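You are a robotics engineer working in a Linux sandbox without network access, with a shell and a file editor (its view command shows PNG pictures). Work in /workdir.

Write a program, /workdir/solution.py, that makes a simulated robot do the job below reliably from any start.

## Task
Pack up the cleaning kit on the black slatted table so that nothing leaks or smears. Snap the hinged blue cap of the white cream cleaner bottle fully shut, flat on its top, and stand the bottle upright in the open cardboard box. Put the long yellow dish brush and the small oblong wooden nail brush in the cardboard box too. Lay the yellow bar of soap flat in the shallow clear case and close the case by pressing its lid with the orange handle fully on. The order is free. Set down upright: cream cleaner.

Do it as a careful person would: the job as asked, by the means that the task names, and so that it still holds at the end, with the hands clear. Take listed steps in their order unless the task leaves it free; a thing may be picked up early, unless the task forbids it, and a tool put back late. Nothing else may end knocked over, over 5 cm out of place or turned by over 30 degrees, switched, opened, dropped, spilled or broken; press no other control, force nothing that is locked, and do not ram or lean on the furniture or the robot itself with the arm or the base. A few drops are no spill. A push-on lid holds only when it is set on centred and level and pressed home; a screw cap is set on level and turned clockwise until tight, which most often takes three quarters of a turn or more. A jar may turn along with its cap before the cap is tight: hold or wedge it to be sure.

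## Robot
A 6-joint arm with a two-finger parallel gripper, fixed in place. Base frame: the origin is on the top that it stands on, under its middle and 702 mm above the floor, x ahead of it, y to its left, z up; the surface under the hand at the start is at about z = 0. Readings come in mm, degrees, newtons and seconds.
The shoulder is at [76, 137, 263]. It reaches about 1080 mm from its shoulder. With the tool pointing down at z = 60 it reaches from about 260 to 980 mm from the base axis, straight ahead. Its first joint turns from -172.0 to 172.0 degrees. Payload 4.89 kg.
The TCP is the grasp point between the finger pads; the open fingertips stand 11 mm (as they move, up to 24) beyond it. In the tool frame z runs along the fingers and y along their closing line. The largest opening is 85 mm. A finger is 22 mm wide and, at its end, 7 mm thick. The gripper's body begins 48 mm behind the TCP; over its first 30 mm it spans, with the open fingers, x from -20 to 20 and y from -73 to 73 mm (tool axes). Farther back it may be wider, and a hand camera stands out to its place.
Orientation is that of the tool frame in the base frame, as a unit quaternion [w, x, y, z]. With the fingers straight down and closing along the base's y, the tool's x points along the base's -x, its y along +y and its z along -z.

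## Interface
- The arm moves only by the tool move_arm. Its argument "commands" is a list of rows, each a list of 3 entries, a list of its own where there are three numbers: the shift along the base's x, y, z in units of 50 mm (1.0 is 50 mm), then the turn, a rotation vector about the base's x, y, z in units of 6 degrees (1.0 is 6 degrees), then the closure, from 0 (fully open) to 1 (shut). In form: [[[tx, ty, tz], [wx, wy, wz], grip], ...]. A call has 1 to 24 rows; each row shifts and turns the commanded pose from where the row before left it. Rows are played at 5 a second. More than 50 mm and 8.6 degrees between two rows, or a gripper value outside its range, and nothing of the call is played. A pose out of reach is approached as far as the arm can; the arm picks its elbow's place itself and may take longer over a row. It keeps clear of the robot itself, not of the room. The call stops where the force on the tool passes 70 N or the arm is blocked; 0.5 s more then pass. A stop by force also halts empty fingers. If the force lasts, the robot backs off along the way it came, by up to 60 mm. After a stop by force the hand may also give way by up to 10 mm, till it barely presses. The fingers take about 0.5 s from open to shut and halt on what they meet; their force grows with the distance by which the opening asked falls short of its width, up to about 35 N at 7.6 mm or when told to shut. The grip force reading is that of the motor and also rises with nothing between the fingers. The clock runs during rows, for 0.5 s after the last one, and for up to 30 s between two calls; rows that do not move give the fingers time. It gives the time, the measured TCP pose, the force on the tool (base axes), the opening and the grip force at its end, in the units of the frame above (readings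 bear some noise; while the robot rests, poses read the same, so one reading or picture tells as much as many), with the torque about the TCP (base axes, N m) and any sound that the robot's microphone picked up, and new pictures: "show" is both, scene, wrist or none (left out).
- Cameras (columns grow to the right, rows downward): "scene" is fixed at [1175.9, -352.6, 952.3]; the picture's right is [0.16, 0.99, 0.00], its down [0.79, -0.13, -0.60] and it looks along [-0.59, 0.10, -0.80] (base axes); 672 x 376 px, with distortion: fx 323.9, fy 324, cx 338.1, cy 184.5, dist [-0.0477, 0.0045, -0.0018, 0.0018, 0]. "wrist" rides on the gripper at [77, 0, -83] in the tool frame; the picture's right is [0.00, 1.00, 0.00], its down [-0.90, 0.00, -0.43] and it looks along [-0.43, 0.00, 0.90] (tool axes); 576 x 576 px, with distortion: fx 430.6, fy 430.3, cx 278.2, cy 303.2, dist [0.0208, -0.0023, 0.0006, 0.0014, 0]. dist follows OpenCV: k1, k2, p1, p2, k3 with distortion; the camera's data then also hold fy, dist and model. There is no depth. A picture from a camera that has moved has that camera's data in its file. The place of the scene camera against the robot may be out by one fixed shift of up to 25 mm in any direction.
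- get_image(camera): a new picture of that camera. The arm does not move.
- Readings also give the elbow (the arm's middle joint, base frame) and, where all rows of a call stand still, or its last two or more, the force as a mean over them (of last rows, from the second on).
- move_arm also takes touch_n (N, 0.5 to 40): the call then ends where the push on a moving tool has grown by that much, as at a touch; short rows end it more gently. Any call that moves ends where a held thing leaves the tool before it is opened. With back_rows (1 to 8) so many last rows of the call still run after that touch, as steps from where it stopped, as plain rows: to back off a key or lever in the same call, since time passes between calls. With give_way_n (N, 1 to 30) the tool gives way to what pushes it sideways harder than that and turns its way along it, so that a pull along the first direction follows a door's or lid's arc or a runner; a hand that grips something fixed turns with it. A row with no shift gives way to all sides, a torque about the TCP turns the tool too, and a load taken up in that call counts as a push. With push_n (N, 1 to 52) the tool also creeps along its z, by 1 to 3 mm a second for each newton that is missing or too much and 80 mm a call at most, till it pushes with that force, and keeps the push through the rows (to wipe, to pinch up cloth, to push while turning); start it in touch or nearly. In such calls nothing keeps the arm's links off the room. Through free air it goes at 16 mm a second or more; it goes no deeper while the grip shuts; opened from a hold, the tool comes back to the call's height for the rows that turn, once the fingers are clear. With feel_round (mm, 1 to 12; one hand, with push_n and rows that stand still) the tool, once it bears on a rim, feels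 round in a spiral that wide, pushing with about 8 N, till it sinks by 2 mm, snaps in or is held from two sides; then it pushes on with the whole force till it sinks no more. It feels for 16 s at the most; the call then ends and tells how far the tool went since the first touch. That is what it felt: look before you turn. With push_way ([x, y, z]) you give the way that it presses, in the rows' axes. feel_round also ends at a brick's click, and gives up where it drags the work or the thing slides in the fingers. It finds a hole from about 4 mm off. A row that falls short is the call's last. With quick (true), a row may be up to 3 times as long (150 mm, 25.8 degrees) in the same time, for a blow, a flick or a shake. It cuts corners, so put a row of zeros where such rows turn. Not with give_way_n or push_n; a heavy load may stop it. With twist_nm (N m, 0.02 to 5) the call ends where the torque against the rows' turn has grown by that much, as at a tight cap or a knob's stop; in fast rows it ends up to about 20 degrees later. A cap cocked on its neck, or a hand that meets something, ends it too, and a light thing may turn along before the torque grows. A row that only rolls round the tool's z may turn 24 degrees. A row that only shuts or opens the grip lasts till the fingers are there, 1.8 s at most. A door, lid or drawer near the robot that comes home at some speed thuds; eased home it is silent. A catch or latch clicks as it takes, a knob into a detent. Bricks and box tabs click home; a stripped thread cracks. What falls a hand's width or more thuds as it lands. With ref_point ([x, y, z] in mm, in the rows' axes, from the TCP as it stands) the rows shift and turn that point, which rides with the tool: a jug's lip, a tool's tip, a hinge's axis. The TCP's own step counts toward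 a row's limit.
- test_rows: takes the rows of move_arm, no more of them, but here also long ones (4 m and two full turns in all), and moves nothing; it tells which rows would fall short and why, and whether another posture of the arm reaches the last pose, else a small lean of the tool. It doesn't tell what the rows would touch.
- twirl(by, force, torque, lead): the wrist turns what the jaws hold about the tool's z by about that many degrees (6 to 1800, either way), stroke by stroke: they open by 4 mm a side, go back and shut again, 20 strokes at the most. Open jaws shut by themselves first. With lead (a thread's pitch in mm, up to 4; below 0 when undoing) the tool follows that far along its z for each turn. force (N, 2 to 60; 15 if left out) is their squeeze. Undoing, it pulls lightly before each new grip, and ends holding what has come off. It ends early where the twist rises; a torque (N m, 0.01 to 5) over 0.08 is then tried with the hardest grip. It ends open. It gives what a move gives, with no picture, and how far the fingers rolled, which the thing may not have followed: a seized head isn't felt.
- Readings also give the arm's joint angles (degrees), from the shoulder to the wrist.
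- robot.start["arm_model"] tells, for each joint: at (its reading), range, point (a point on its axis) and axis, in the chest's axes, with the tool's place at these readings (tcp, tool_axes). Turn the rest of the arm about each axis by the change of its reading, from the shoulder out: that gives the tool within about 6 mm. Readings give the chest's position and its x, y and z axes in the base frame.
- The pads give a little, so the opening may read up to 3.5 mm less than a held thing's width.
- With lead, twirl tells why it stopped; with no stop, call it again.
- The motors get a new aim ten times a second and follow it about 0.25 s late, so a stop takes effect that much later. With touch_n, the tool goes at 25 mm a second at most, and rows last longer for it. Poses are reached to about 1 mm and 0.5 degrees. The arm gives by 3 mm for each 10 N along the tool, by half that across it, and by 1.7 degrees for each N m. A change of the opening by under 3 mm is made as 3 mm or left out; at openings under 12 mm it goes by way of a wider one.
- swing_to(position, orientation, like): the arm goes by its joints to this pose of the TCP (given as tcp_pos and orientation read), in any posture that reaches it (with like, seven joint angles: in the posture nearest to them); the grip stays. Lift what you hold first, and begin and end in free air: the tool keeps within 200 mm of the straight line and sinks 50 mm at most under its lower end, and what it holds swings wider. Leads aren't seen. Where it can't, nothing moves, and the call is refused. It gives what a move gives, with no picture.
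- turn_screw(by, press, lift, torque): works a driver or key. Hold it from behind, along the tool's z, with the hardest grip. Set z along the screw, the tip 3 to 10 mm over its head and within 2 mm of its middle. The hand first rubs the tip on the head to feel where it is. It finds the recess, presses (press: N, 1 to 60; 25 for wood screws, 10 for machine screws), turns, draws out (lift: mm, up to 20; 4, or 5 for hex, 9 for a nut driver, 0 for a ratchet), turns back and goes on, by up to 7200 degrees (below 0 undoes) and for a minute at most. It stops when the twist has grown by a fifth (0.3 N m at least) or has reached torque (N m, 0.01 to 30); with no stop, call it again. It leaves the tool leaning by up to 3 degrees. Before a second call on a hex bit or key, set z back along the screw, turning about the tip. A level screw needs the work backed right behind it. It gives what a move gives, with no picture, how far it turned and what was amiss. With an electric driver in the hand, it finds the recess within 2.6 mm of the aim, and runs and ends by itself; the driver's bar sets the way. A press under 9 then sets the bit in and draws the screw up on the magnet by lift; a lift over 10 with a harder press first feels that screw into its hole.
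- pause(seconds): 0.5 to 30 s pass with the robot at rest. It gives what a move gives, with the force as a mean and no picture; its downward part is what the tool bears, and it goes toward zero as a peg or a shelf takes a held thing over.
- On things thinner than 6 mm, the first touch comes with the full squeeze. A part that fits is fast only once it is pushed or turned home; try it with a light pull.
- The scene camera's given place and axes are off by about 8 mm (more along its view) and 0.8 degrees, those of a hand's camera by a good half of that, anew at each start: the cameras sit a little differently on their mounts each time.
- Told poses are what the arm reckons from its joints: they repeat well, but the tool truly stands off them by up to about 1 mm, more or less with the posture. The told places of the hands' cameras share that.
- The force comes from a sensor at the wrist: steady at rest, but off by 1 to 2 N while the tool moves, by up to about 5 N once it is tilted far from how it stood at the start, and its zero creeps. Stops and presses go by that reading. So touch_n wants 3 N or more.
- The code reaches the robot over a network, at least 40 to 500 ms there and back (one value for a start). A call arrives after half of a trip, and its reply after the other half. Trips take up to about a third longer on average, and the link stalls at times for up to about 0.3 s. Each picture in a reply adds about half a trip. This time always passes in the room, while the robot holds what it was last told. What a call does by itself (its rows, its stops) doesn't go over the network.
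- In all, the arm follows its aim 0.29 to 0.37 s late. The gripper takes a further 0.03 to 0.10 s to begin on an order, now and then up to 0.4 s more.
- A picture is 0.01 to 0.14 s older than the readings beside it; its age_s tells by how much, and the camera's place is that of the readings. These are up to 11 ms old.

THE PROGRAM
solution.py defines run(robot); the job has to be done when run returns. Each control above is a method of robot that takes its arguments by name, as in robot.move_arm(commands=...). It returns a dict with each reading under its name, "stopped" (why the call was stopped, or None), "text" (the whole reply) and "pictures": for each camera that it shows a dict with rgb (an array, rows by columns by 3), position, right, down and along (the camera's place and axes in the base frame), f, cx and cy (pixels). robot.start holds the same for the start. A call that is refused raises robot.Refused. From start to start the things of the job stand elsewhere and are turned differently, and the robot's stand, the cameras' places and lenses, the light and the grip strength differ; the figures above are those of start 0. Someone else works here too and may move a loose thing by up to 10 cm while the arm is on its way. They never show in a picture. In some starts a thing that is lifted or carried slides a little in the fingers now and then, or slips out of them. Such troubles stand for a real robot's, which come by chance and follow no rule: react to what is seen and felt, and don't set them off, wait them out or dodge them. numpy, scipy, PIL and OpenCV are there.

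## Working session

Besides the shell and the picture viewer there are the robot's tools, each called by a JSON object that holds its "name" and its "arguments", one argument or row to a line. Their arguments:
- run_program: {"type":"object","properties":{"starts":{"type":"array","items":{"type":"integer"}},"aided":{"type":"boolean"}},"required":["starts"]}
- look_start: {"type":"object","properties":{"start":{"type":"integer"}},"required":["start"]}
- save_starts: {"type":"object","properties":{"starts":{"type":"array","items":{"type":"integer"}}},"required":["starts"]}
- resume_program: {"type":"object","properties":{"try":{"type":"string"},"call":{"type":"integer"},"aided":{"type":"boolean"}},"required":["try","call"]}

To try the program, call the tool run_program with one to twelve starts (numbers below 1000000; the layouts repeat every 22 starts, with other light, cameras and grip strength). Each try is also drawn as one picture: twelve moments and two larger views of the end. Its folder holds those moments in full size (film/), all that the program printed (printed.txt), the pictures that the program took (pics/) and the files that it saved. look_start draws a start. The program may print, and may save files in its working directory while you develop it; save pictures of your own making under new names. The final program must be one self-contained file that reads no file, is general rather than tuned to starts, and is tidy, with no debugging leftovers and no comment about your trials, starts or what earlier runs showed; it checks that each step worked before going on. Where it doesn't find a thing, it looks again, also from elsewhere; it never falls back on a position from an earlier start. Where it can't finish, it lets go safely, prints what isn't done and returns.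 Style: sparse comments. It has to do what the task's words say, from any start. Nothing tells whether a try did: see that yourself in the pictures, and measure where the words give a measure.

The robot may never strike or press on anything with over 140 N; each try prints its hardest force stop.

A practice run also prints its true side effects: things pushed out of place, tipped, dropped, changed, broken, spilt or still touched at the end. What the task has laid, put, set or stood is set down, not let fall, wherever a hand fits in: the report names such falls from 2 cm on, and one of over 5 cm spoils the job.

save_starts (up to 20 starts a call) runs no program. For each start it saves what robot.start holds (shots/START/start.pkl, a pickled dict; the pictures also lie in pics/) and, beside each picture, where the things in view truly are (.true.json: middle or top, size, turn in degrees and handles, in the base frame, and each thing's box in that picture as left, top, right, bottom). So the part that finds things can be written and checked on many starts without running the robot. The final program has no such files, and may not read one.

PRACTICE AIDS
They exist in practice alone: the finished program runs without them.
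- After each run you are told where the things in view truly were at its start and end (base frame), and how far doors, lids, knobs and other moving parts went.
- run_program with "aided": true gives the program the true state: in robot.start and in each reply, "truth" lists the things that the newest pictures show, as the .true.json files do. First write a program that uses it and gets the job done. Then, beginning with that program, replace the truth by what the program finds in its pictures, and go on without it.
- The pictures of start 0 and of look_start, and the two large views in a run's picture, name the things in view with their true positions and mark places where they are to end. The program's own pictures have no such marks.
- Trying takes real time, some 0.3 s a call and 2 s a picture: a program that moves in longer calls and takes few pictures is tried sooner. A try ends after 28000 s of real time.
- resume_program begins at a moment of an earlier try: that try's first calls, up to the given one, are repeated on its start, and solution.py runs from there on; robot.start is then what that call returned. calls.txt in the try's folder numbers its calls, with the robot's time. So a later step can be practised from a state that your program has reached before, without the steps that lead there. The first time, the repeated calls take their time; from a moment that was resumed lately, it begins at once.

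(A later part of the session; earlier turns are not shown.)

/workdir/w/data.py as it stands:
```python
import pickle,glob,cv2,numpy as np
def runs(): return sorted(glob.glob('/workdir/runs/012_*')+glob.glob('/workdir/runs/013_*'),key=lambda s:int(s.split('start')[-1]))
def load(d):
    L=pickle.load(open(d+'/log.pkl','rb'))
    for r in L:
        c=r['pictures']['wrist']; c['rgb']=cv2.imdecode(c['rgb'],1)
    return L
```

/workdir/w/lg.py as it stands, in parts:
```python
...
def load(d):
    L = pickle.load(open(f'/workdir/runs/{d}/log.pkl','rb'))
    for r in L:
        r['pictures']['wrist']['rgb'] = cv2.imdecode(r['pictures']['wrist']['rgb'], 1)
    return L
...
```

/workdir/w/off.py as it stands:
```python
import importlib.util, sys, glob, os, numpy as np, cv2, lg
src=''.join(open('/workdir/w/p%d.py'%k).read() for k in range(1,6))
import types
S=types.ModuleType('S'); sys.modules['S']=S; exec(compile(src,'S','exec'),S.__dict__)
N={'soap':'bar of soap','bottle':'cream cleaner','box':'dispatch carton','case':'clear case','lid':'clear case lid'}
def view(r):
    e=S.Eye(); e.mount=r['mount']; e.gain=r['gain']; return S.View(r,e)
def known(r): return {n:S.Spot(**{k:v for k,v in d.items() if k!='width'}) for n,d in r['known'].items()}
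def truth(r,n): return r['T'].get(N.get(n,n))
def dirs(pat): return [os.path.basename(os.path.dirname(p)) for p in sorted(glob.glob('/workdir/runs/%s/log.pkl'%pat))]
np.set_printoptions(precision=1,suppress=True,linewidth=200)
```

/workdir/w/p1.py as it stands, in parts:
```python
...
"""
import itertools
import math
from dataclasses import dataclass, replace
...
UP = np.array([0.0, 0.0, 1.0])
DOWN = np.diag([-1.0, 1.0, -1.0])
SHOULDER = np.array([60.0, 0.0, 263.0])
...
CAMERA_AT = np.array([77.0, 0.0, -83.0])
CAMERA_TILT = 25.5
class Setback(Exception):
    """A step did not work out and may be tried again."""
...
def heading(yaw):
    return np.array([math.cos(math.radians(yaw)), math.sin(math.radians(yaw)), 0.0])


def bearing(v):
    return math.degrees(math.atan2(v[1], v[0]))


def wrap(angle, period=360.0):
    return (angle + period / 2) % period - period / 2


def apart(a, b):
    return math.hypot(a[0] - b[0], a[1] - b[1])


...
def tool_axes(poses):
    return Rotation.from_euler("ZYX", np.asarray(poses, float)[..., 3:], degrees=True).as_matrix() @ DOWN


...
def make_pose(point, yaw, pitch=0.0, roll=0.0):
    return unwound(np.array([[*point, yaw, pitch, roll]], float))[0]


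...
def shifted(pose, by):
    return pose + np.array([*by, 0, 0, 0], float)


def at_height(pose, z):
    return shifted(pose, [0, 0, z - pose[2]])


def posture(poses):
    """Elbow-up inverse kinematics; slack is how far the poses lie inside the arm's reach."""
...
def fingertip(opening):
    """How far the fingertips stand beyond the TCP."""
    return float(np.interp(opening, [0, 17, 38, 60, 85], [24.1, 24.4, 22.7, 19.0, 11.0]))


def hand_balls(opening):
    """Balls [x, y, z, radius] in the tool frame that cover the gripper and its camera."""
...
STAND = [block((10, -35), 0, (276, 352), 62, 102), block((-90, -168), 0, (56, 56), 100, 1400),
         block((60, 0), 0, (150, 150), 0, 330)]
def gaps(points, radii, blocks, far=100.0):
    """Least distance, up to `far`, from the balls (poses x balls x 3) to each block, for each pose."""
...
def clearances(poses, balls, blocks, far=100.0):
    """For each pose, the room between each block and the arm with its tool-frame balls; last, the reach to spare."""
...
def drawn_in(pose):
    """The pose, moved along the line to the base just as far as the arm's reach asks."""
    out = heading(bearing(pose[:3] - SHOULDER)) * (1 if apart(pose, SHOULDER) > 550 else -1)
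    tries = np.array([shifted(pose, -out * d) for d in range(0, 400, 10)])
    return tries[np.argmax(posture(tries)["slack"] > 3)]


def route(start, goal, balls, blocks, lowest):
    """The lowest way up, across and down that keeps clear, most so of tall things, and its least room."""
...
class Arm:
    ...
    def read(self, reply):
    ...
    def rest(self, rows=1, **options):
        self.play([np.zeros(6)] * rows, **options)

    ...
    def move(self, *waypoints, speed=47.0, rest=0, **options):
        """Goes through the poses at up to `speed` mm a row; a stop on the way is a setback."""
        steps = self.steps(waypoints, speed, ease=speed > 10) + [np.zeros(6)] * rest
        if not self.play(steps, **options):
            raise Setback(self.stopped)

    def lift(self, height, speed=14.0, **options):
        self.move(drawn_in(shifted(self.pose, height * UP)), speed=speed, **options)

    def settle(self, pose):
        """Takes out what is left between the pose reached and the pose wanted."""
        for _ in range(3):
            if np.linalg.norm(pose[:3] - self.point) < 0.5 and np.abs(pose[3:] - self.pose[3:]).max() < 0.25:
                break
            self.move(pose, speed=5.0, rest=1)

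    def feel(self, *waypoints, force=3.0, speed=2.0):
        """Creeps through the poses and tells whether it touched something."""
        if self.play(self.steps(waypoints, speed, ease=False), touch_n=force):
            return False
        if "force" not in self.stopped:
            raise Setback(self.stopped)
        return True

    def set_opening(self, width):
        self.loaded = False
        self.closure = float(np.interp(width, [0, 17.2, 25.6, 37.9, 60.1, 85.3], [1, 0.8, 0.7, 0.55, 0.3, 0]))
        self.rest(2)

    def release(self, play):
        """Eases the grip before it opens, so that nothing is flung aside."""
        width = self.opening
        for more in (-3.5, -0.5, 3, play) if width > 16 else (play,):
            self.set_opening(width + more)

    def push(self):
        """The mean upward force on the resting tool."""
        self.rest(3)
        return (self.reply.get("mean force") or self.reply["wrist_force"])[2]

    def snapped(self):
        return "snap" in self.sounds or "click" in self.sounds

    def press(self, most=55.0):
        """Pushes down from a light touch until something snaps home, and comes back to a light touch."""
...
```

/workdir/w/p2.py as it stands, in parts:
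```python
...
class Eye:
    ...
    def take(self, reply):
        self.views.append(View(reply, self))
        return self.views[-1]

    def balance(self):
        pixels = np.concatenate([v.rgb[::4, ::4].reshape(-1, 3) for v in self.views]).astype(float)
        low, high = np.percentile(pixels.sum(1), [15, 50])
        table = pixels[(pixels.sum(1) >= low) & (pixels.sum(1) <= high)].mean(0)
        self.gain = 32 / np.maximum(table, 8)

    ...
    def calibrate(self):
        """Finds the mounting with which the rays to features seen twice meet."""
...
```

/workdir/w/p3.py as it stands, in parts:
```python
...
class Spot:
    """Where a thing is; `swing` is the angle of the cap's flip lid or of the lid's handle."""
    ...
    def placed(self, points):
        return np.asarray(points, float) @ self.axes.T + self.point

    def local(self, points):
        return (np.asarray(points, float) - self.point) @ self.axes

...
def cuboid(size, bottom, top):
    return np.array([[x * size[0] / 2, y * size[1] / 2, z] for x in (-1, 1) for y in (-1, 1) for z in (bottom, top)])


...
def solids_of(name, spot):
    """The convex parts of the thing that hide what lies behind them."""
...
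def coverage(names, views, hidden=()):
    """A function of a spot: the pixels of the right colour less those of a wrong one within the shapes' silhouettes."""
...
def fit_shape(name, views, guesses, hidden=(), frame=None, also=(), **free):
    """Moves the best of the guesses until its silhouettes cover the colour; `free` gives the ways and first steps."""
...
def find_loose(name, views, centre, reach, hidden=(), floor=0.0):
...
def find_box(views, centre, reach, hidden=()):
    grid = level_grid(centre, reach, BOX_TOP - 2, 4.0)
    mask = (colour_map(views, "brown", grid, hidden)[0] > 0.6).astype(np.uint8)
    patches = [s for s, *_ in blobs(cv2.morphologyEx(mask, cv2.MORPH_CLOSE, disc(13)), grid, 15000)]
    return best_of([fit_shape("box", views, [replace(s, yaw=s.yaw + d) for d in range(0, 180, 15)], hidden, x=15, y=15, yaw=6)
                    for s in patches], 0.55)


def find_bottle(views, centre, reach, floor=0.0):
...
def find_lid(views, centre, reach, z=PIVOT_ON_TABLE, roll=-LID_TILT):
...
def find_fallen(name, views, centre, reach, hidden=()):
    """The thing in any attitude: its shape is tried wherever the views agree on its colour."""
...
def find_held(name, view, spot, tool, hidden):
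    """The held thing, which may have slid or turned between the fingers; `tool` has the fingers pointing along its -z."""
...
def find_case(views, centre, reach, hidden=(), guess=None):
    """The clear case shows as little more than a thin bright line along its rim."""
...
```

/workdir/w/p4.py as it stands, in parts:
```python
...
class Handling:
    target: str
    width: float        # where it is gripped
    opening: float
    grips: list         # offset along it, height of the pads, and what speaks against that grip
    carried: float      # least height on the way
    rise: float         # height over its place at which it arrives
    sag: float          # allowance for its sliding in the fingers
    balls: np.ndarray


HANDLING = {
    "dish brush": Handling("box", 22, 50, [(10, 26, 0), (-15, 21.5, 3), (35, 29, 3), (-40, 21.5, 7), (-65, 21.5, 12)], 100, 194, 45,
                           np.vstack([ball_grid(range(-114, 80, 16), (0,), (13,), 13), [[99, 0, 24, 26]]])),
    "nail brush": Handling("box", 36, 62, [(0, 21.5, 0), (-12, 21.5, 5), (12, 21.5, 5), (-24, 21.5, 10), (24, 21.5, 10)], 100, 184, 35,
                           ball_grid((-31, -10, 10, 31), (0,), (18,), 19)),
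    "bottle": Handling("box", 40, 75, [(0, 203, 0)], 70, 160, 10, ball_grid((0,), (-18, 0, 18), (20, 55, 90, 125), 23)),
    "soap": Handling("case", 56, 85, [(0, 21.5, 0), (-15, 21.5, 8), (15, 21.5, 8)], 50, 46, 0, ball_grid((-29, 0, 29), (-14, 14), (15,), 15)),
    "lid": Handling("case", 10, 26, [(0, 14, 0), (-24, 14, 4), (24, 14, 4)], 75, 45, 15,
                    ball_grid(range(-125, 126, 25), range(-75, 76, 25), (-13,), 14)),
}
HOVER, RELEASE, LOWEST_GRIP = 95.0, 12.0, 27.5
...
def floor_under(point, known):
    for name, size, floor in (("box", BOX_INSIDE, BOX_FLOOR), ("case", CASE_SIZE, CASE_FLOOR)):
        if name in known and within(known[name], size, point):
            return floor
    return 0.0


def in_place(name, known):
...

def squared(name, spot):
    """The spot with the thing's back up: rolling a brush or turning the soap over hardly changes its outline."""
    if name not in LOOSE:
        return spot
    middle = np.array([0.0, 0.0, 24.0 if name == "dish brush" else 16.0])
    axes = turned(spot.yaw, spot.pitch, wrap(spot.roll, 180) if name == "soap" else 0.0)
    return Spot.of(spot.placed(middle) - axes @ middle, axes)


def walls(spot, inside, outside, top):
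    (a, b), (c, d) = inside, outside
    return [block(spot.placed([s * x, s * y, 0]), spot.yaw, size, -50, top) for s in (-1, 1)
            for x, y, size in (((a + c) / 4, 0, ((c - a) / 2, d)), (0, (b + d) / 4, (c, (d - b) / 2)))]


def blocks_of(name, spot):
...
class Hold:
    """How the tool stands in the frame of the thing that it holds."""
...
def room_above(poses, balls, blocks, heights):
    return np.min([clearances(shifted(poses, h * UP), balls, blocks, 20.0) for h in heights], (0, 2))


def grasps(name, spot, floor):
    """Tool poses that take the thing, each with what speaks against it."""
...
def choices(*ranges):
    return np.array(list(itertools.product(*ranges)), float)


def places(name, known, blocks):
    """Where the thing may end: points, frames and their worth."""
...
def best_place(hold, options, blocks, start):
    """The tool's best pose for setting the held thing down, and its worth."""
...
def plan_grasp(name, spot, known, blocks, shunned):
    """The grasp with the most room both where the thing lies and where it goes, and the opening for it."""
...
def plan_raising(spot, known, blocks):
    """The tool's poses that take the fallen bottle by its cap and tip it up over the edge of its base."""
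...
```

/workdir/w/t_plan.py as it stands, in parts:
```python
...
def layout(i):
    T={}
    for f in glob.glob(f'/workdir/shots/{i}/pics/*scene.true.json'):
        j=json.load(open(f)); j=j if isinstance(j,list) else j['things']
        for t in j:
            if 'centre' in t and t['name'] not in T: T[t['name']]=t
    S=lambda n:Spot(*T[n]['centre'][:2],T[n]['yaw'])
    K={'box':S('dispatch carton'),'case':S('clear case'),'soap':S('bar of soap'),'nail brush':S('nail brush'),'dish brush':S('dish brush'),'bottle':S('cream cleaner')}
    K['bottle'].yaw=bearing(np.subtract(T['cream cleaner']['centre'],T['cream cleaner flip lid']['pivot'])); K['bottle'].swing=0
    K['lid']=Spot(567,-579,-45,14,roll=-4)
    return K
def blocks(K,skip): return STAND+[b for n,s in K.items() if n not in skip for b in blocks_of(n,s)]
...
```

```bash
cd /workdir/w; cat > t5.py <<'E'
import sys; sys.argv=sys.argv[:1]
exec(open('t_plan.py').read().split("if __name__")[0])
ims=[]
for i,n in ((11,'dish brush'),(14,'nail brush'),(13,'nail brush'),(1,'nail brush')):
    K=layout(i); B=blocks(K,[n]); H=HANDLING[n]
    r=sorted([(round(room_above(p,hand_balls(H.width+14),B,(0,30,60,95))[0],1),round(K[n].local(p[:3])[0]),round(p[4]),round(wrap(p[3]-K[n].yaw))) for p,c in grasps(n,K[n],0)],reverse=True)
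    print(i,n,K[n],r[:8])
    im=np.zeros((500,500,3),np.uint8); c=K[n].point
    for b in B+blocks_of(n,K[n]):
        q=Spot(b[0],b[1],b[3]).placed(cuboid((2*b[4],2*b[5]),0,0))[:,:2]-c[:2]
        cv2.polylines(im,[cv2.convexHull((q*[1,-1]+250).astype(np.int32))],True,(255,255,255) if b[2]+b[6]>100 else (0,255,255))
    ims.append(im)
cv2.imwrite('sheet.png',np.vstack([np.hstack(ims[:2]),np.hstack(ims[2:])]))
E
python t5.py
```

```text
11 dish brush Spot(x=465.0, y=-486.0, yaw=84.0, z=0.0, pitch=0.0, roll=0.0, swing=0.0, score=0.0) [(np.float64(-0.9), 32, -30, 0), (np.float64(-2.0), 33, 20, -180), (np.float64(-2.0), 33, -20, 0), (np.float64(-2.8), 38, -30, -180), (np.float64(-3.5), 34, 10, -180), (np.float64(-3.5), 34, -10, 0), (np.float64(-4.8), 35, 0, 0), (np.float64(-4.8), 35, 0, -180)]
14 nail brush Spot(x=483.0, y=-473.0, yaw=169.0, z=0.0, pitch=0.0, roll=0.0, swing=0.0, score=0.0) [(np.float64(-6.8), 21, -30, 0), (np.float64(-8.1), 22, 20, 180), (np.float64(-8.1), 22, -20, 0), (np.float64(-8.4), 27, -30, 180), (np.float64(-9.7), 23, 10, 180), (np.float64(-9.7), 23, -10, 0), (np.float64(-11.2), 24, 0, 180), (np.float64(-11.2), 24, 0, 0)]
13 nail brush Spot(x=400.0, y=-521.0, yaw=100.0, z=0.0, pitch=0.0, roll=0.0, swing=0.0, score=0.0) [(np.float64(13.0), 24, 0, 0), (np.float64(13.0), 24, 0, -180), (np.float64(13.0), 23, 10, -180), (np.float64(12.4), 22, 20, -180), (np.float64(11.7), 25, 10, 0), (np.float64(11.7), 25, -10, -180), (np.float64(10.6), 26, 20, 0), (np.float64(10.6), 26, -20, -180)]
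1 nail brush Spot(x=534.0, y=-180.0, yaw=48.0, z=0.0, pitch=0.0, roll=0.0, swing=0.0, score=0.0) [(np.float64(17.5), -26, 20, -180), (np.float64(17.5), -26, -20, 0), (np.float64(17.1), -27, -30, 0), (np.float64(15.5), -25, 10, -180), (np.float64(15.5), -25, -10, 0), (np.float64(14.3), -15, -30, 0), (np.float64(11.6), -14, 20, -180), (np.float64(11.6), -14, -20, 0)]
```

View /workdir/w/sheet.png

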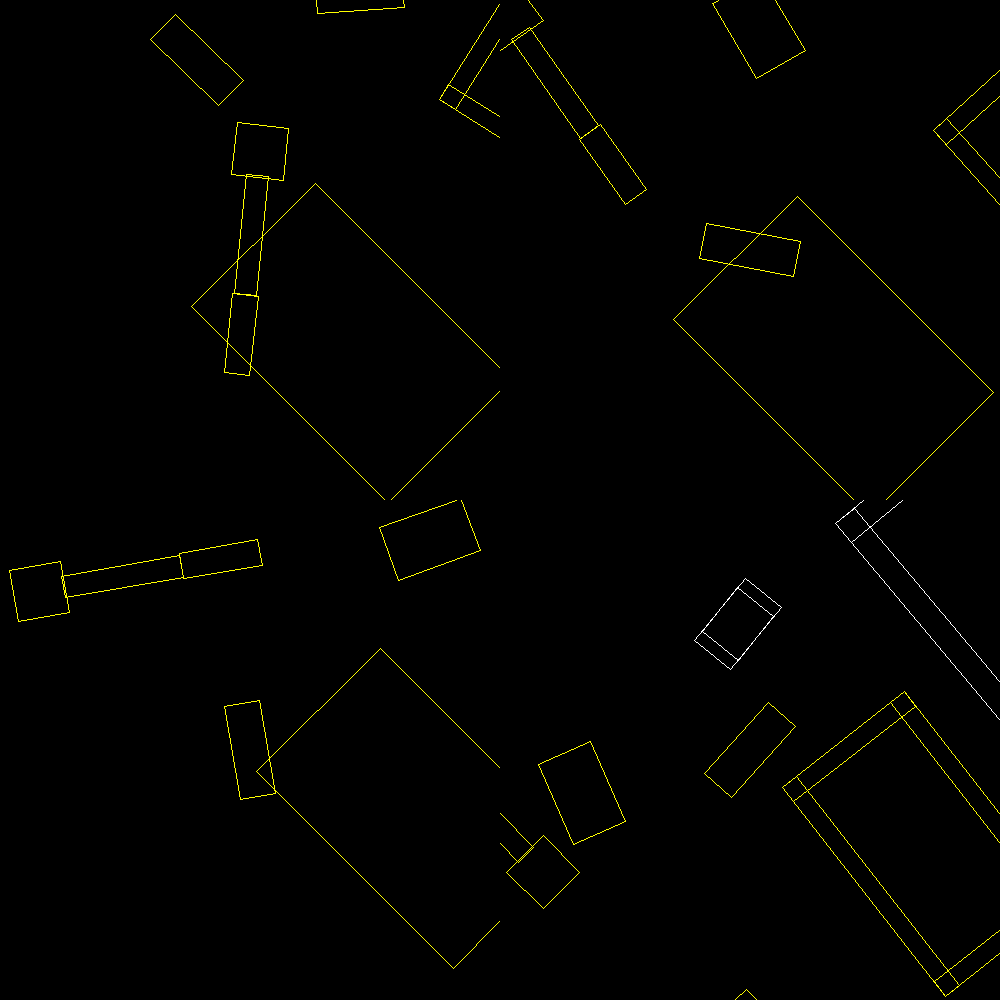

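```bash
cd /workdir/w; python - <<'E'
import json,glob,data,pickle
for i in range(22):
    T={}
    for f in glob.glob(f'/workdir/shots/{i}/pics/*.true.json'):
        j=json.load(open(f)); j=j if isinstance(j,list) else j['things']
        for t in j:
            T.setdefault(t['name'],t)
    print(i,{k:(T[k].get('centre'),T[k].get('yaw'),T[k].get('pivot')) for k in T if 'case' in k})
for d in data.runs():
    L=pickle.load(open(d+'/log.pkl','rb')); T={}
    for r in L:
        for t in r.get('truth') or []: T[t['name']]=t
    print(d,{k:(T[k].get('centre'),T[k].get('yaw'),T[k].get('pivot')) for k in T if 'lid' in k and 'case' in k or 'handle' in k})
E
```

```text
0 {'clear case': (None, 140.0, None)}
1 {'clear case': (None, -52.0, None)}
2 {'clear case': (None, -29.0, None)}
3 {'clear case': (None, 167.0, None)}
4 {'clear case': (None, 158.0, None)}
5 {'clear case': (None, 64.0, None)}
6 {'clear case': (None, 151.0, None)}
7 {'clear case': (None, -45.0, None)}
8 {'clear case': (None, -45.0, None)}
9 {'clear case': (None, -43.0, None)}
10 {'clear case': (None, -41.0, None)}
11 {'clear case': (None, -32.0, None)}
12 {'clear case': (None, -45.0, None)}
13 {'clear case': (None, -37.0, None)}
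14 {'clear case': (None, 132.0, None)}
15 {'clear case': (None, 126.0, None)}
16 {'clear case': (None, -56.0, None)}
17 {'clear case': (None, -45.0, None)}
18 {'clear case': (None, -45.0, None)}
19 {'clear case': (None, 118.0, None)}
20 {'clear case': (None, -49.0, None)}
21 {'clear case': (None, 133.0, None)}
/workdir/runs/012_start1 {'clear case lid': ([600.0, -545.0, 7.0], -45.0, None), 'case handle': ([590.0, -556.0, 15.0], None, [602.0, -543.0, 14.0])}
/workdir/runs/013_start2 {'case handle': ([555.0, -591.0, 15.0], None, [567.0, -579.0, 14.0]), 'clear case lid': ([565.0, -580.0, 7.0], -45.0, None)}
/workdir/runs/013_start3 {'clear case lid': ([600.0, -545.0, 7.0], -45.0, None), 'case handle': ([590.0, -556.0, 15.0], None, [602.0, -543.0, 14.0])}
/workdir/runs/013_start5 {'clear case lid': ([565.0, -580.0, 7.0], -45.0, None), 'case handle': ([555.0, -591.0, 15.0], None, [567.0, -579.0, 14.0])}
/workdir/runs/013_start8 {'case handle': ([555.0, -591.0, 15.0], None, [567.0, -579.0, 14.0]), 'clear case lid': ([565.0, -580.0, 7.0], -45.0, None)}
/workdir/runs/013_start9 {'clear case lid': ([565.0, -651.0, 7.0], -45.0, None), 'case handle': ([555.0, -662.0, 15.0], None, [567.0, -649.0, 14.0])}
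/workdir/runs/013_start11 {'case handle': ([696.0, -662.0, 15.0], None, [708.0, -649.0, 14.0]), 'clear case lid': ([707.0, -651.0, 7.0], -45.0, None)}
/workdir/runs/012_start13 {'case handle': ([696.0, -662.0, 15.0], None, [708.0, -649.0, 14.0]), 'clear case lid': ([706.0, -651.0, 7.0], -45.0, None)}
/workdir/runs/013_start14 {'case handle': ([696.0, -662.0, 15.0], None, [708.0, -649.0, 14.0]), 'clear case lid': ([707.0, -651.0, 7.0], -45.0, None)}
/workdir/runs/013_start17 {'case handle': ([625.0, -591.0, 15.0], None, [638.0, -578.0, 14.0]), 'clear case lid': ([636.0, -580.0, 7.0], -45.0, None)}
/workdir/runs/013_start18 {'case handle': ([555.0, -591.0, 15.0], None, [567.0, -579.0, 14.0]), 'clear case lid': ([565.0, -580.0, 7.0], -45.0, None)}
/workdir/runs/013_start19 {'clear case lid': ([706.0, -651.0, 7.0], -45.0, None), 'case handle': ([696.0, -662.0, 15.0], None, [708.0, -649.0, 14.0])}
```

```bash
cd /workdir/w; python - <<'E'
s=open('t_plan.py').read()
s=s.replace("K['lid']=Spot(567,-579,-45,14,roll=-4)","K['lid']=Spot(*{1:(602,-543),3:(602,-543),9:(567,-649),11:(708,-649),13:(708,-649),14:(708,-649),19:(708,-649),17:(638,-578)}.get(i,(567,-579)),-45,14,roll=-4)")
open('t_plan.py','w').write(s)
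E
V=1 python t_plan.py 11 13 14 19 9
cat > p5.py <<'E'

# ---------------------------------------------------------------- the job

# bearing and distance of the place looked at, the camera's distance from it, the tool's yaw and pitch
SURVEY = [(-62, 440, 590, -150, 22), (-47, 790, 600, -90, 18), (-25, 920, 620, -30, 5), (-3, 880, 640, 0, 5),
          (0, 520, 600, 60, 22), (-18, 500, 520, 110, 15), (-16, 470, 470, 40, 25), (-16, 470, 470, -50, 0),
          (-25, 520, 470, -140, 25)]
WIDER_SURVEY = [(-85, 450, 560, -120, 15), (-65, 720, 560, -65, 15), (-40, 1020, 640, -40, -5), (-15, 1080, 640, -15, -10),
                (15, 850, 600, 15, 10), (30, 480, 560, 30, 22), (-5, 330, 560, 80, 25), (-33, 650, 620, 20, 22)]
TABLE_MIDDLE, TABLE_REACH = (600.0, -220.0), 640.0
# height of what is looked at, and the camera's distance from it
CLOSE_LOOK = {"box": (100, 400), "bottle": (207, 240), "lid": (14, 330), "soap": (15, 390),
              "dish brush": (20, 390), "nail brush": (25, 390), "case": (34, 330)}


def view_pose(point, distance, yaw, pitch):
    axes, tilt = tool_axes([0, 0, 0, yaw, pitch, 0]), math.radians(CAMERA_TILT)
    return make_pose(point - axes @ (CAMERA_AT + distance * np.array([-math.sin(tilt), 0, math.cos(tilt)])), yaw, pitch)


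def directions(points, origin):
    return (points - origin) / np.linalg.norm(points - origin, axis=-1, keepdims=True)


class Worker:
    """Keeps track of the things, looks for them, and takes and puts them."""

    def __init__(self, robot):
        self.arm, self.eye = Arm(robot), Eye()
        self.known, self.home = {}, {}
        self.hold = None
        self.dropped, self.doubted = set(), set()
        self.shunned = []

    def blocks(self, *without):
        without += (self.hold.name,) if self.hold else ()
        return STAND + [b for name, spot in self.known.items() if name not in without for b in blocks_of(name, spot)]

    def hidden(self, *without):
        return [part for name, spot in self.known.items() if name not in without for part in solids_of(name, spot)]

    def balls(self):
        hand = hand_balls(self.arm.opening)
        return np.vstack([hand, self.hold.balls()]) if self.hold else hand

    def picture(self):
        if self.hold:
            self.known[self.hold.name] = self.hold.spot(self.arm.pose)
        return self.eye.take(self.arm.reply)

    def glance(self):
        self.arm.rest(show="wrist")
        return self.picture()

    def go(self, pose, lowest=200.0):
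        """Travels to the pose and takes a picture there."""
        if self.hold:
            lowest = self.hold.handling.carried + self.hold.point[2]
        way, room = route(self.arm.pose, pose, self.balls(), self.blocks(), lowest)
        if room < 0:
            raise Setback("there is no free way")
        self.arm.move(*way, speed=32.0 if self.hold else 47.0, rest=1, show="wrist")
        return self.picture()

    # ---- looking

    def look(self, point, distance, yaw=None, pitch=25.0, lowest=200.0, unlike=()):
        """A picture of the point, from as near the wanted side and slope as the arm can get, and unlike other views."""
        if self.arm.opening < 80:
            self.arm.set_opening(85)
        yaw = self.arm.pose[3] if yaw is None else yaw
        back = -heading(bearing(np.subtract(point, SHOULDER)))
        options = choices((0, 40, 80, 160), (0, 50, 120), range(-180, 180, 30), sorted({pitch, 25, 15, 5, -5, -15, -25}))
        poses = np.array([view_pose(point + back * b, distance + d, yaw + t, p) for b, d, t, p in options])
        room = clearances(poses, self.balls(), self.blocks()).min(1)
        cost = 0.5 * options[:, 0] + 0.15 * options[:, 1] + np.abs(options[:, 3] - pitch) + 0.5 * np.maximum(60 - room, 0)
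        cost += 0.07 * np.abs(options[:, 2]) + 0.03 * np.abs(poses[:, 3] - self.arm.pose[3])
        sights = directions(poses[:, :3] + tool_axes(poses) @ CAMERA_AT, point)
        for view in unlike:
            cost += 300 * np.maximum(0.5 - np.linalg.norm(sights - directions(view.at, point), axis=1), 0)
        if "box" in self.known and lowest < 300:
            line = point + sights[:, None] * np.arange(30, 200, 10)[:, None]
            cost += 70 * (gaps(line, np.zeros(line.shape[1]), walls(self.known["box"], BOX_INSIDE, (315, 195), BOX_TOP)).min(1) < 4)
        cost[(room < 15) | (posture(poses)["slack"] < 6)] = np.inf
        if not np.isfinite(cost.min()):
            raise Setback("that place cannot be looked at")
        return self.go(poses[cost.argmin()], lowest)

    def survey(self, stations):
        return [self.look(radius * heading(angle), distance, yaw, pitch, lowest=330) for angle, radius, distance, yaw, pitch in stations]

    def search(self, name, views, centre, reach):
        """The thing, if it stands or lies as usual."""
        floor = floor_under([*centre[:2], 0], self.known) if reach < TABLE_REACH else 0.0
        if name == "box":
            return find_box(views, centre, reach, self.hidden(name))
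        if name == "bottle":
            return find_bottle(views, centre, reach, floor)
        if name == "lid":
            return find_lid(views, centre, reach)
        if name == "case":
            return find_case(views, centre, reach, self.hidden(name))
        return find_loose(name, views, centre, reach, self.hidden(name, "lid"), floor)

    def search_anyhow(self, name, views, centre, reach):
        spot = find_fallen(name, views, centre, reach, self.hidden(name, "lid")) if name in HANDLING else None
        return levelled(name, spot, self.known) if spot else self.search(name, views, centre, reach)

    def take_stock(self):
        views = self.survey(SURVEY)
        self.eye.balance()
        self.eye.calibrate()
        for more in ((), WIDER_SURVEY):
            if len(self.known) < len(CLOSE_LOOK):
                views += self.survey(more)
                for name in CLOSE_LOOK:
                    spot = self.known.get(name) or self.search(name, views, TABLE_MIDDLE, TABLE_REACH)
                    if spot:
                        self.known[name] = spot
        self.home = dict(self.known)

    def look_closely(self, name):
        height, distance = CLOSE_LOOK[name]
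        for _ in range(3):
            point = self.known[name].point * [1, 1, 0] + height * UP
            spot = self.search(name, [self.look(point, distance)], point, 290)
            if spot is None:
                break
            self.known[name] = spot
            if apart(spot.point, point) < 30:
                return True
        return False

    def look_round(self, name):
        for distance in (440, 600, 440):
            point = middle_of(name, self.known[name]) * [1, 1, 0] + 30 * UP
            views = []
            for _ in range(3):
                views.append(self.look(point, distance + 70 * (name == "bottle"), lowest=270, unlike=views))
            spot = self.search_anyhow(name, views, point, 0.65 * distance)
            if spot:
                self.known[name] = spot
                if distance < 500 and apart(middle_of(name, spot), point) < 90:
                    return True
            elif distance > 500:
                break
        return False

    def find(self, name):
        """Where the thing is now: by a close look, else by looks from all round, else by a survey of the table."""
        if name in self.known:
            usual = name not in self.dropped and self.known[name].tilt < 5
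            if usual and self.look_closely(name) or self.look_round(name):
                return self.known[name]
        for stations in (SURVEY, WIDER_SURVEY):
            spot = self.search_anyhow(name, self.survey(stations), TABLE_MIDDLE, TABLE_REACH)
            if spot:
                self.known[name] = spot
                if self.look_round(name):
                    return self.known[name]
        raise Setback(f"the {name} was not found")

    def still_there(self, name, view, within=8.0):
        spot = self.known[name]
        now = fit_shape(name, [view], [spot], self.hidden(name, "lid"), x=3, y=3, yaw=3)
        slack = 1.6 if name in self.dropped else 1.0
        return (now.score > 0.4 / slack and apart(now.point, spot.point) < within * slack
                and (name == "bottle" or abs(wrap(now.yaw - spot.yaw)) < 12 * slack))

    def confirm(self, name, view, within=8.0):
        if not self.still_there(name, view, within):
            raise Setback(f"the {name} is not where it was")

    # ---- taking and putting

    def obstacles(self, name):
        return self.blocks(name, *("case", "soap") * (name == "lid"))

    def grasp(self, name, pose, opening):
        arm = self.arm
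        arm.set_opening(opening)
        self.confirm(name, self.go(shifted(pose, HOVER * UP)))
        blocked = arm.feel(shifted(pose, 14 * UP), force=4.0, speed=5.0)
        if not blocked:
            arm.settle(shifted(pose, 14 * UP))
            self.confirm(name, self.glance(), 10.0)
            if arm.feel(shifted(pose, -8 * UP * (name == "lid"))):
                blocked = arm.point[2] > pose[2] + 8
                arm.move(shifted(arm.pose, 1.3 * UP), rest=1)
        if blocked:
            self.shunned.append(pose[:3])
            raise Setback(f"the fingers met something at the {name}")
        arm.set_opening(0)
        if not self.gripping(name):
            self.shunned.append(pose[:3])
            raise Setback(f"the grip on the {name} is {arm.opening:.0f} mm wide")
        arm.loaded = True

    def gripping(self, name):
        return 0.55 * HANDLING[name].width < self.arm.opening < HANDLING[name].width + 7

    def pick(self, name):
        spot = squared(name, self.known[name])
        if name == "bottle" and spot.tilt > 25:
            way, upright = plan_raising(spot, self.known, self.obstacles(name))
            self.grasp(name, way[0], HANDLING[name].opening)
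            self.hold = Hold(name, upright, way[-1])
            self.arm.move(*way[1:], speed=10.0)
        else:
            self.grasp(name, *plan_grasp(name, spot, self.known, self.obstacles(name), self.shunned))
            self.hold = Hold(name, spot, self.arm.pose)
        self.arm.lift(40, rest=1, show="wrist")
        self.follow_slide(self.picture())

    def follow_slide(self, view):
        """Notes if the held thing has slid or turned in the fingers."""
        name, arm = self.hold.name, self.arm
        if name == "bottle" and name not in self.dropped:
            return False
        spot, tool = self.known[name], Spot.of(arm.point + 6 * arm.axes[:, 2], arm.axes @ DOWN)
        now = find_held(name, view, spot, tool, self.hidden(name, "lid"))
        points = self.hold.handling.balls[:, :3]
        slid = now.score > 0.6 and np.linalg.norm(now.placed(points) - spot.placed(points), axis=1).max() > self.hold.handling.slack
        if slid:
            self.known[name], self.hold = now, Hold(name, now, arm.pose)
        return slid

    def target_moved(self, view):
        """Whether the box, or the case with the soap in it, is seen to have been moved."""
        if self.hold.name == "lid":
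            return not self.still_there("soap", view, 15.0)
        if self.hold.name == "soap":
            return False
        box, hidden = self.known["box"], self.hidden("box")
        now, covered = fit_shape("box", [view], [box], hidden, x=20, y=20), coverage(["box"], [view], hidden)
        return apart(now.point, box.point) > 9 and covered(now) - covered(box) > 5000

    def bring(self):
        """Carries what is held to above its place and returns the tool's pose there."""
        name, target = self.hold.name, self.hold.handling.target
        for _ in range(3):
            blocks = self.obstacles(name)
            pose, _ = best_place(self.hold, places(name, self.known, blocks), blocks, self.arm.pose)
            if pose is None:
                raise Setback(f"there is no room for the {name}")
            view = self.go(shifted(pose, self.hold.handling.rise * UP))
            if not self.follow_slide(view):
                break
        if name not in self.doubted and self.target_moved(view):
            self.doubted.add(name)
            raise Setback(f"the {target} is not where it was")
        return pose

    def lower(self, pose):
        """Lowers what is held until it bears; returns how far above the pose that was."""
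        force = 6.0 if self.hold.name == "bottle" else 3.0
        if not self.arm.feel(shifted(pose, 16 * UP), force=5.0, speed=5.0) and not self.arm.feel(shifted(pose, -18 * UP), force=force):
            raise Setback(f"nothing bears the {self.hold.name}")
        return self.arm.point[2] - pose[2]

    def let_go(self, rise):
        name, arm = self.hold.name, self.arm
        spot = self.hold.spot(arm.pose)
        self.known[name] = spot if name == "lid" else Spot(spot.x, spot.y, spot.yaw, floor_under(spot.point, self.known))
        self.hold = None
        self.dropped.discard(name)
        arm.release(RELEASE + 2)
        arm.lift(30, speed=8.0)
        arm.lift(rise - 30, speed=25.0, rest=1, show="wrist")
        return self.picture()

    def put_back(self):
        name = self.hold.name
        pose = self.hold.pose(self.home[name])
        self.go(drawn_in(shifted(pose, 50 * UP)))
        self.lower(pose)
        self.let_go(HOVER)

    def put_down(self):
        self.lower(at_height(self.arm.pose, self.hold.point[2]))
        self.let_go(HOVER)

    def recover(self):
        """Sets down what is held, notes what has fallen, and takes the hand clear."""
        arm = self.arm
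        for way_out in (self.put_back, self.put_back, self.put_down):
            with contextlib.suppress(Setback):
                arm.rest(3)
                if self.hold and self.gripping(self.hold.name):
                    way_out()
        if self.hold:
            spot = self.hold.spot(arm.pose)
            self.known[self.hold.name] = Spot(spot.x, spot.y, spot.yaw)
            self.dropped.add(self.hold.name)
            self.hold = None
        with contextlib.suppress(Setback):
            arm.release(RELEASE)
            arm.lift(max(300 - arm.point[2], 10), speed=25.0)


class Job(Worker):
    def __init__(self, robot):
        super().__init__(robot)
        self.done = set()
        self.cap_height = None

    def pack(self, name):
        self.find(HANDLING[name].target)
        self.find(name)
        if name not in self.dropped and in_place(name, self.known):
            return
        if name not in self.dropped and not floor_under(self.known[name].point, self.known):
            self.home[name] = self.known[name]
        self.pick(name)
        high = self.lower(self.bring())
        if high > (45 if name.endswith("brush") else 14):
            raise Setback(f"the {name} came to bear {high:.0f} mm too high")
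        if not self.still_there(name, self.let_go(HOVER if name in ("soap", "bottle") else 160), 15.0):
            self.find(name)
        if not in_place(name, self.known):
            raise Setback(f"the {name} is not in its place")

    def plan_shutting(self, spot):
        """The closed fingers' way behind the flip lid and over it to above the cap's front."""
        hinge, ahead = spot.placed([-HINGE, 0, CAP_TOP]), heading(spot.yaw)

        def behind(swing):
            c, s, _ = heading(swing)
            return hinge + ahead * (34 * c - FLIP_THICKNESS * s - 7) + UP * (34 * s + FLIP_THICKNESS * c + 24)

        if spot.swing > 0:
            first = min(max(spot.swing, 50), 110)
            points = [behind(first) - ahead * (15 + max(spot.swing - 110, 0) * 0.7)]
            points += [behind(swing) for swing in np.linspace(first, 12, 9)] + [hinge + 24 * ahead + 42 * UP]
        else:
            points = [spot.placed([0, 0, CAP_TOP + height]) for height in (52, 42)]
        points.insert(0, points[0] + 60 * UP)
        ways = [np.array([[*point, *make_pose(points[0], spot.yaw + turn, lean)[3:]] for point in points])
                for lean in (0, -10, 10, -20, 20) for turn in (-90, 90)]
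        ways = [w for w in ways if clearances(w, hand_balls(0), self.blocks("bottle")).min() > 5 and posture(w)["slack"].min() > 5]
        if not ways:
            raise Setback("the cap is out of reach")
        return min(ways, key=lambda w: 30 * abs(w[0, 4]) + abs(w[0, 3] - self.arm.pose[3]))

    def shut_cap(self):
        arm, spot = self.arm, self.find("bottle")
        if spot.tilt > 5 or "bottle" in self.done and not in_place("bottle", self.known):
            self.done.discard("bottle")
            self.pack("bottle")
            spot = self.find("bottle")
        way = self.plan_shutting(spot)
        arm.set_opening(0)
        self.confirm("bottle", self.go(way[0]), 4.0)
        if arm.feel(way[1], speed=4.0):
            raise Setback("the fingers met something beside the cap")
        self.confirm("bottle", self.glance(), 4.0)
        arm.sounds = ""
        arm.move(*way[2:], speed=5.0, rest=1)
        self.known["bottle"] = replace(spot, swing=0.0)
        if not arm.feel(shifted(way[-1], -16 * UP), speed=1.0):
            raise Setback("the cap was not under the fingers")

        def height():
            return arm.point[2] - spot.z - CAP_TOP - fingertip(0) * abs(arm.axes[2, 2]) - 11 * abs(arm.axes[2, 0])

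        if self.cap_height is None or height() > self.cap_height + 1:
            arm.press()
        shut, level = arm.snapped() or height() < FLIP_THICKNESS + 1.5, height()
        arm.lift(60)
        if not shut or self.find("bottle").swing > 0:
            raise Setback("the cap did not snap shut")
        self.cap_height = level

    def seat_lid(self, pose, aim):
        """Sets the lid down with its middle on the aim and presses it; tells whether it holds."""
        arm = self.arm
        arm.sounds = ""
        for _ in range(3):
            pose = shifted(pose, (aim - self.hold.spot(pose).point) * [1, 1, 0])
            above = at_height(pose, min(arm.point[2], pose[2] + 20))
            if not arm.feel(at_height(pose, arm.point[2]), above, force=5.0, speed=5.0):
                arm.settle(above)
                if not arm.feel(shifted(pose, -14 * UP), speed=1.0):
                    raise Setback("nothing bears the lid")
            self.follow_slide(self.glance())
            if arm.snapped() or apart(self.known["lid"].point, aim) < 1.5:
                break
            arm.lift(8, speed=4.0)
        if arm.point[2] > pose[2] + 12:
            raise Setback("the lid does not come down on the case")
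        arm.press()
        if arm.snapped():
            return True
        seated = arm.pose
        arm.lift(8, speed=2.0)
        laden = arm.push() < self.idle_push - 2.5
        return laden and arm.feel(shifted(seated, -6 * UP), speed=1.0)

    def close_case(self):
        if "lid" in self.dropped or "lid" in self.known and apart(self.known["lid"].point, self.known["case"].point) < 150:
            self.find("lid")
            self.pick("lid")
            self.put_back()
        self.eye.calibrate()
        case = self.find("case")
        self.find("soap")
        if not in_place("soap", self.known):
            self.done.discard("soap")
            raise Setback("the soap does not lie in the case")
        other = self.look(case.placed([0, 0, CASE_TOP]), CLOSE_LOOK["case"][1], self.arm.pose[3] + 180)
        again = find_case([other], case.point, 290, self.hidden("case"), guess=case) or case
        case = self.known["case"] = Spot((case.x + again.x) / 2, (case.y + again.y) / 2, (case.yaw + again.yaw) / 2)
        self.home["lid"] = self.find("lid")
        self.idle_push = self.arm.push()
        self.pick("lid")
        pose = self.bring()
        if not any(self.seat_lid(pose, case.placed([x, y, 0])) for x, y in ((0, 0), (0, 3), (0, -3), (3, 0), (-3, 0))):
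            raise Setback("the lid did not snap on")
        self.let_go(HOVER)

    def work(self):
        steps = [("cap", None, "shutting the cap", self.shut_cap),
                 ("nail brush", None, "packing the nail brush", lambda: self.pack("nail brush")),
                 ("dish brush", None, "packing the dish brush", lambda: self.pack("dish brush")),
                 ("bottle", "cap", "standing the bottle in the box", lambda: self.pack("bottle")),
                 ("soap", None, "laying the soap in the case", lambda: self.pack("soap")),
                 ("lid", "soap", "closing the case", self.close_case),
                 ("check", "bottle", "making sure of the packed bottle and its cap", self.shut_cap)]
        for _ in range(3):
            for name, first, words, step in steps:
                for _ in range(3):
                    if name not in self.done and (first is None or first in self.done):
                        try:
                            step()
                            self.done.add(name)
                        except Setback as setback:
                            print(f"Setback in {words}: {setback}")
                            self.recover()
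        return [words for name, _, words, _ in steps if name not in self.done]


def run(robot):
    job = Job(robot)
    for _ in range(3):
        try:
            job.take_stock()
            break
        except Setback as setback:
            print(f"Setback in looking over the table: {setback}")
            job.recover()
    left = job.work()
    job.recover()
    print("Not done: " + "; ".join(left) if left else "The cleaning kit is packed.")
E
python - <<'E'
s=open('/workdir/w/p1.py').read()
s=s.replace("import itertools\n","import contextlib\nimport itertools\n")
open('/workdir/w/p1.py','w').write(s)
s=open('/workdir/w/p4.py').read()
s=s.replace("""    balls: np.ndarray
""","""    slack: float        # least slide that the camera can tell
    balls: np.ndarray
""")
s=s.replace("100, 194, 45,\n","100, 194, 45, 10,\n").replace("100, 184, 35,\n","100, 184, 35, 8,\n").replace("70, 160, 10, ","70, 160, 10, 10, ").replace("50, 46, 0, ","50, 46, 0, 10, ").replace("75, 45, 15,\n","75, 45, 15, 1.2,\n")
s=s.replace('''def squared(name, spot):''','''def middle_of(name, spot):
    return spot.placed([0, 0, 110 * (name == "bottle")])


def levelled(name, spot, known):
    """The spot set square on the floor, if it nearly is."""
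    floor = floor_under(spot.point, known)
    if name == "lid" or spot.tilt > 7 or spot.z > floor + 9:
        return spot
    x, y, _ = spot.placed([0, 0, CAP_TOP if name == "bottle" else 20])
    return Spot(x, y, spot.yaw, floor, score=spot.score)


def squared(name, spot):''')
open('/workdir/w/p4.py','w').write(s)
E
```

```text
layout 11 box [ 972. -140.] -38.0 shoulder in box [-805. -451.]
  nail brush along    1 lean   10 open 62 room  20  20 thing  19 at [ 60. -36.] -135 24 turn 55 route  24 z 221
  dish brush along   10 lean    0 open 50 room  20  16 thing  15 at [-12.  45.] -174 -24 turn 64 route  22 z 234
  bottle     along    0 lean    0 open 75 room  20  20 thing  19 at [-84. -48.] 90 0 turn 34 route  27 z 379
   1.2s
layout 13 box [ 993. -117.] -42.0 shoulder in box [-772. -537.]
  nail brush along   10 lean   20 open 62 room  20  19 thing  19 at [ 60. -36.] 45 -24 turn -89 route  23 z 223
  dish brush along   11 lean  -10 open 50 room  20  16 thing  14 at [-12.  45.] -168 -24 turn -44 route  33 z 314
  bottle     along   -1 lean  -10 open 75 room  20  20 thing  19 at [-72. -48.] 90 0 turn 75 route  27 z 379
   1.5s
layout 14 box [ 959. -137.] 42.0 shoulder in box [-576.  703.]
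  nail brush along    3 lean  -30 open 62 room  20  14 thing  26 at [80. 36.] 158 -24 turn 17 route  23 z 224
  dish brush along   10 lean    0 open 50 room  20  20 thing  15 at [-12. -45.] 174 24 turn 91 route  23 z 234
  bottle     along    0 lean    0 open 75 room  20  20 thing  19 at [-84.  48.] 90 0 turn -9 route  27 z 379
   1.5s
layout 19 box [ 947. -159.] -45.0 shoulder in box [-740. -515.]
  nail brush along   -2 lean  -20 open 62 room  20  18 thing  26 at [ 80. -36.] 22 -24 turn 16 route  23 z 223
  dish brush along   10 lean    0 open 50 room  20  19 thing  13 at [-12.  45.] -180 -24 turn 11 route  41 z 272
  bottle     along    0 lean    0 open 75 room  20  20 thing  21 at [-72. -36.] -60 0 turn 8 route  27 z 379
   1.0s
layout 9 box [ 806. -159.] -45.0 shoulder in box [-640. -415.]
  nail brush along    0 lean    0 open 62 room  20  17 thing  24 at [ 80. -27.] -158 12 turn 17 route  24 z 219
  dish brush along   10 lean    0 open 50 room  20  19 thing  13 at [-12.  45.] -180 -24 turn 53 route  41 z 252
  bottle     along    0 lean    0 open 75 room  20  20 thing  19 at [-24. -36.] 60 0 turn -9 route  24 z 379
   0.9s
```

```bash
cd /workdir/w; cat > t6.py <<'E'
from off import *
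import data,time
sets=[(os.path.basename(d),data.load(d)) for d in data.runs()][int(sys.argv[1])::2]+[(d,lg.load(d)) for d in dirs('01[56]_*')[int(sys.argv[1])::2]]
for d,L in sets:
    T={}
    for r in L[:12]:
        for t in r.get('truth') or []:
            if 'centre' in t: T.setdefault(t['name'],t)
    w=S.Worker.__new__(S.Worker); w.eye=S.Eye(); w.known={}; w.hold=None
    V=[w.eye.take(r) for r in L[:9]]; w.eye.balance(); w.eye.calibrate(); out=[]
    for n in S.CLOSE_LOOK:
        s=w.search(n,V,S.TABLE_MIDDLE,S.TABLE_REACH)
        if s: w.known[n]=s
        t=T.get(N.get(n,n)); out.append('%s %s'%(n[:4],'NONE' if s is None else '%.0f/%.2f'%(S.apart(s.point,t['centre']) if t else -1,s.score)))
    print(d,*out,flush=True)
E
(python t6.py 0 > o0.txt & python t6.py 1 > o1.txt; wait); cat o0.txt o1.txt
```

```text
012_start1 box 6/0.90 bott 1/0.97 lid 3/0.93 soap 1/0.90 dish 3/0.91 nail 0/0.87 case 1/0.87
013_start3 box 1/0.94 bott 0/0.90 lid -1/0.92 soap 0/0.86 dish 3/0.92 nail 1/0.84 case 2/0.73
013_start8 box 1/0.91 bott 0/0.94 lid -1/0.87 soap 1/0.89 dish 14/0.32 nail 1/0.88 case 3/0.88
013_start11 box 4/0.96 bott 2/0.94 lid -1/0.92 soap 1/0.89 dish 2/0.79 nail 0/0.88 case 2/0.53
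013_start14 box 0/0.98 bott 1/0.96 lid -1/0.94 soap 1/0.86 dish 4/0.92 nail 1/0.73 case 1/0.36
013_start18 box 2/0.92 bott 0/0.96 lid -1/0.90 soap 3/0.90 dish NONE nail 1/0.82 case 2/0.90
015_start0 box 4/0.88 bott 2/0.92 lid -1/0.85 soap 2/0.88 dish 5/0.86 nail 1/0.88 case 0/0.83
016_start2 box 3/0.90 bott 4/0.61 lid -1/0.88 soap 0/0.89 dish 6/0.96 nail 1/0.72 case 1/0.81
016_start4 box 4/0.91 bott 0/0.95 lid 3/0.89 soap 2/0.91 dish 5/0.80 nail 1/0.90 case 2/0.78
016_start6 box 6/0.90 bott 1/0.94 lid 3/0.88 soap 1/0.90 dish 2/0.87 nail 0/0.89 case 0/0.88
016_start8 box 2/0.92 bott 1/0.95 lid 2/0.87 soap 1/0.87 dish 2/0.85 nail 1/0.87 case 2/0.89
013_start2 box 2/0.93 bott 1/0.95 lid -1/0.90 soap 0/0.88 dish 5/0.94 nail 1/0.81 case 1/0.82
013_start5 box 3/0.95 bott 1/0.96 lid -1/0.91 soap 2/0.89 dish 3/0.88 nail 1/0.81 case 1/0.81
013_start9 box 10/0.81 bott 2/0.93 lid -1/0.86 soap 1/0.92 dish 5/0.85 nail 2/0.86 case 1/0.86
012_start13 box 4/0.90 bott 1/0.96 lid 4/0.90 soap 1/0.82 dish 5/0.89 nail 3/0.84 case 2/0.58
013_start17 box 4/0.95 bott 1/0.96 lid -1/0.88 soap 1/0.90 dish 5/0.87 nail 2/0.88 case 3/0.83
013_start19 box 3/0.91 bott 0/0.97 lid -1/0.93 soap 3/0.85 dish 3/0.95 nail 1/0.80 case 2/0.59
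016_start1 box 9/0.86 bott 1/0.97 lid -1/0.90 soap 1/0.89 dish 4/0.92 nail 0/0.88 case 1/0.86
016_start3 box 2/0.92 bott 1/0.94 lid 3/0.91 soap 0/0.87 dish 2/0.91 nail 1/0.83 case 1/0.75
016_start5 box 3/0.91 bott 1/0.96 lid 3/0.87 soap 2/0.86 dish 5/0.92 nail 1/0.86 case 1/0.81
016_start7 box 3/0.95 bott 0/0.97 lid 3/0.91 soap 2/0.89 dish 5/0.93 nail 3/0.77 case 2/0.72
```

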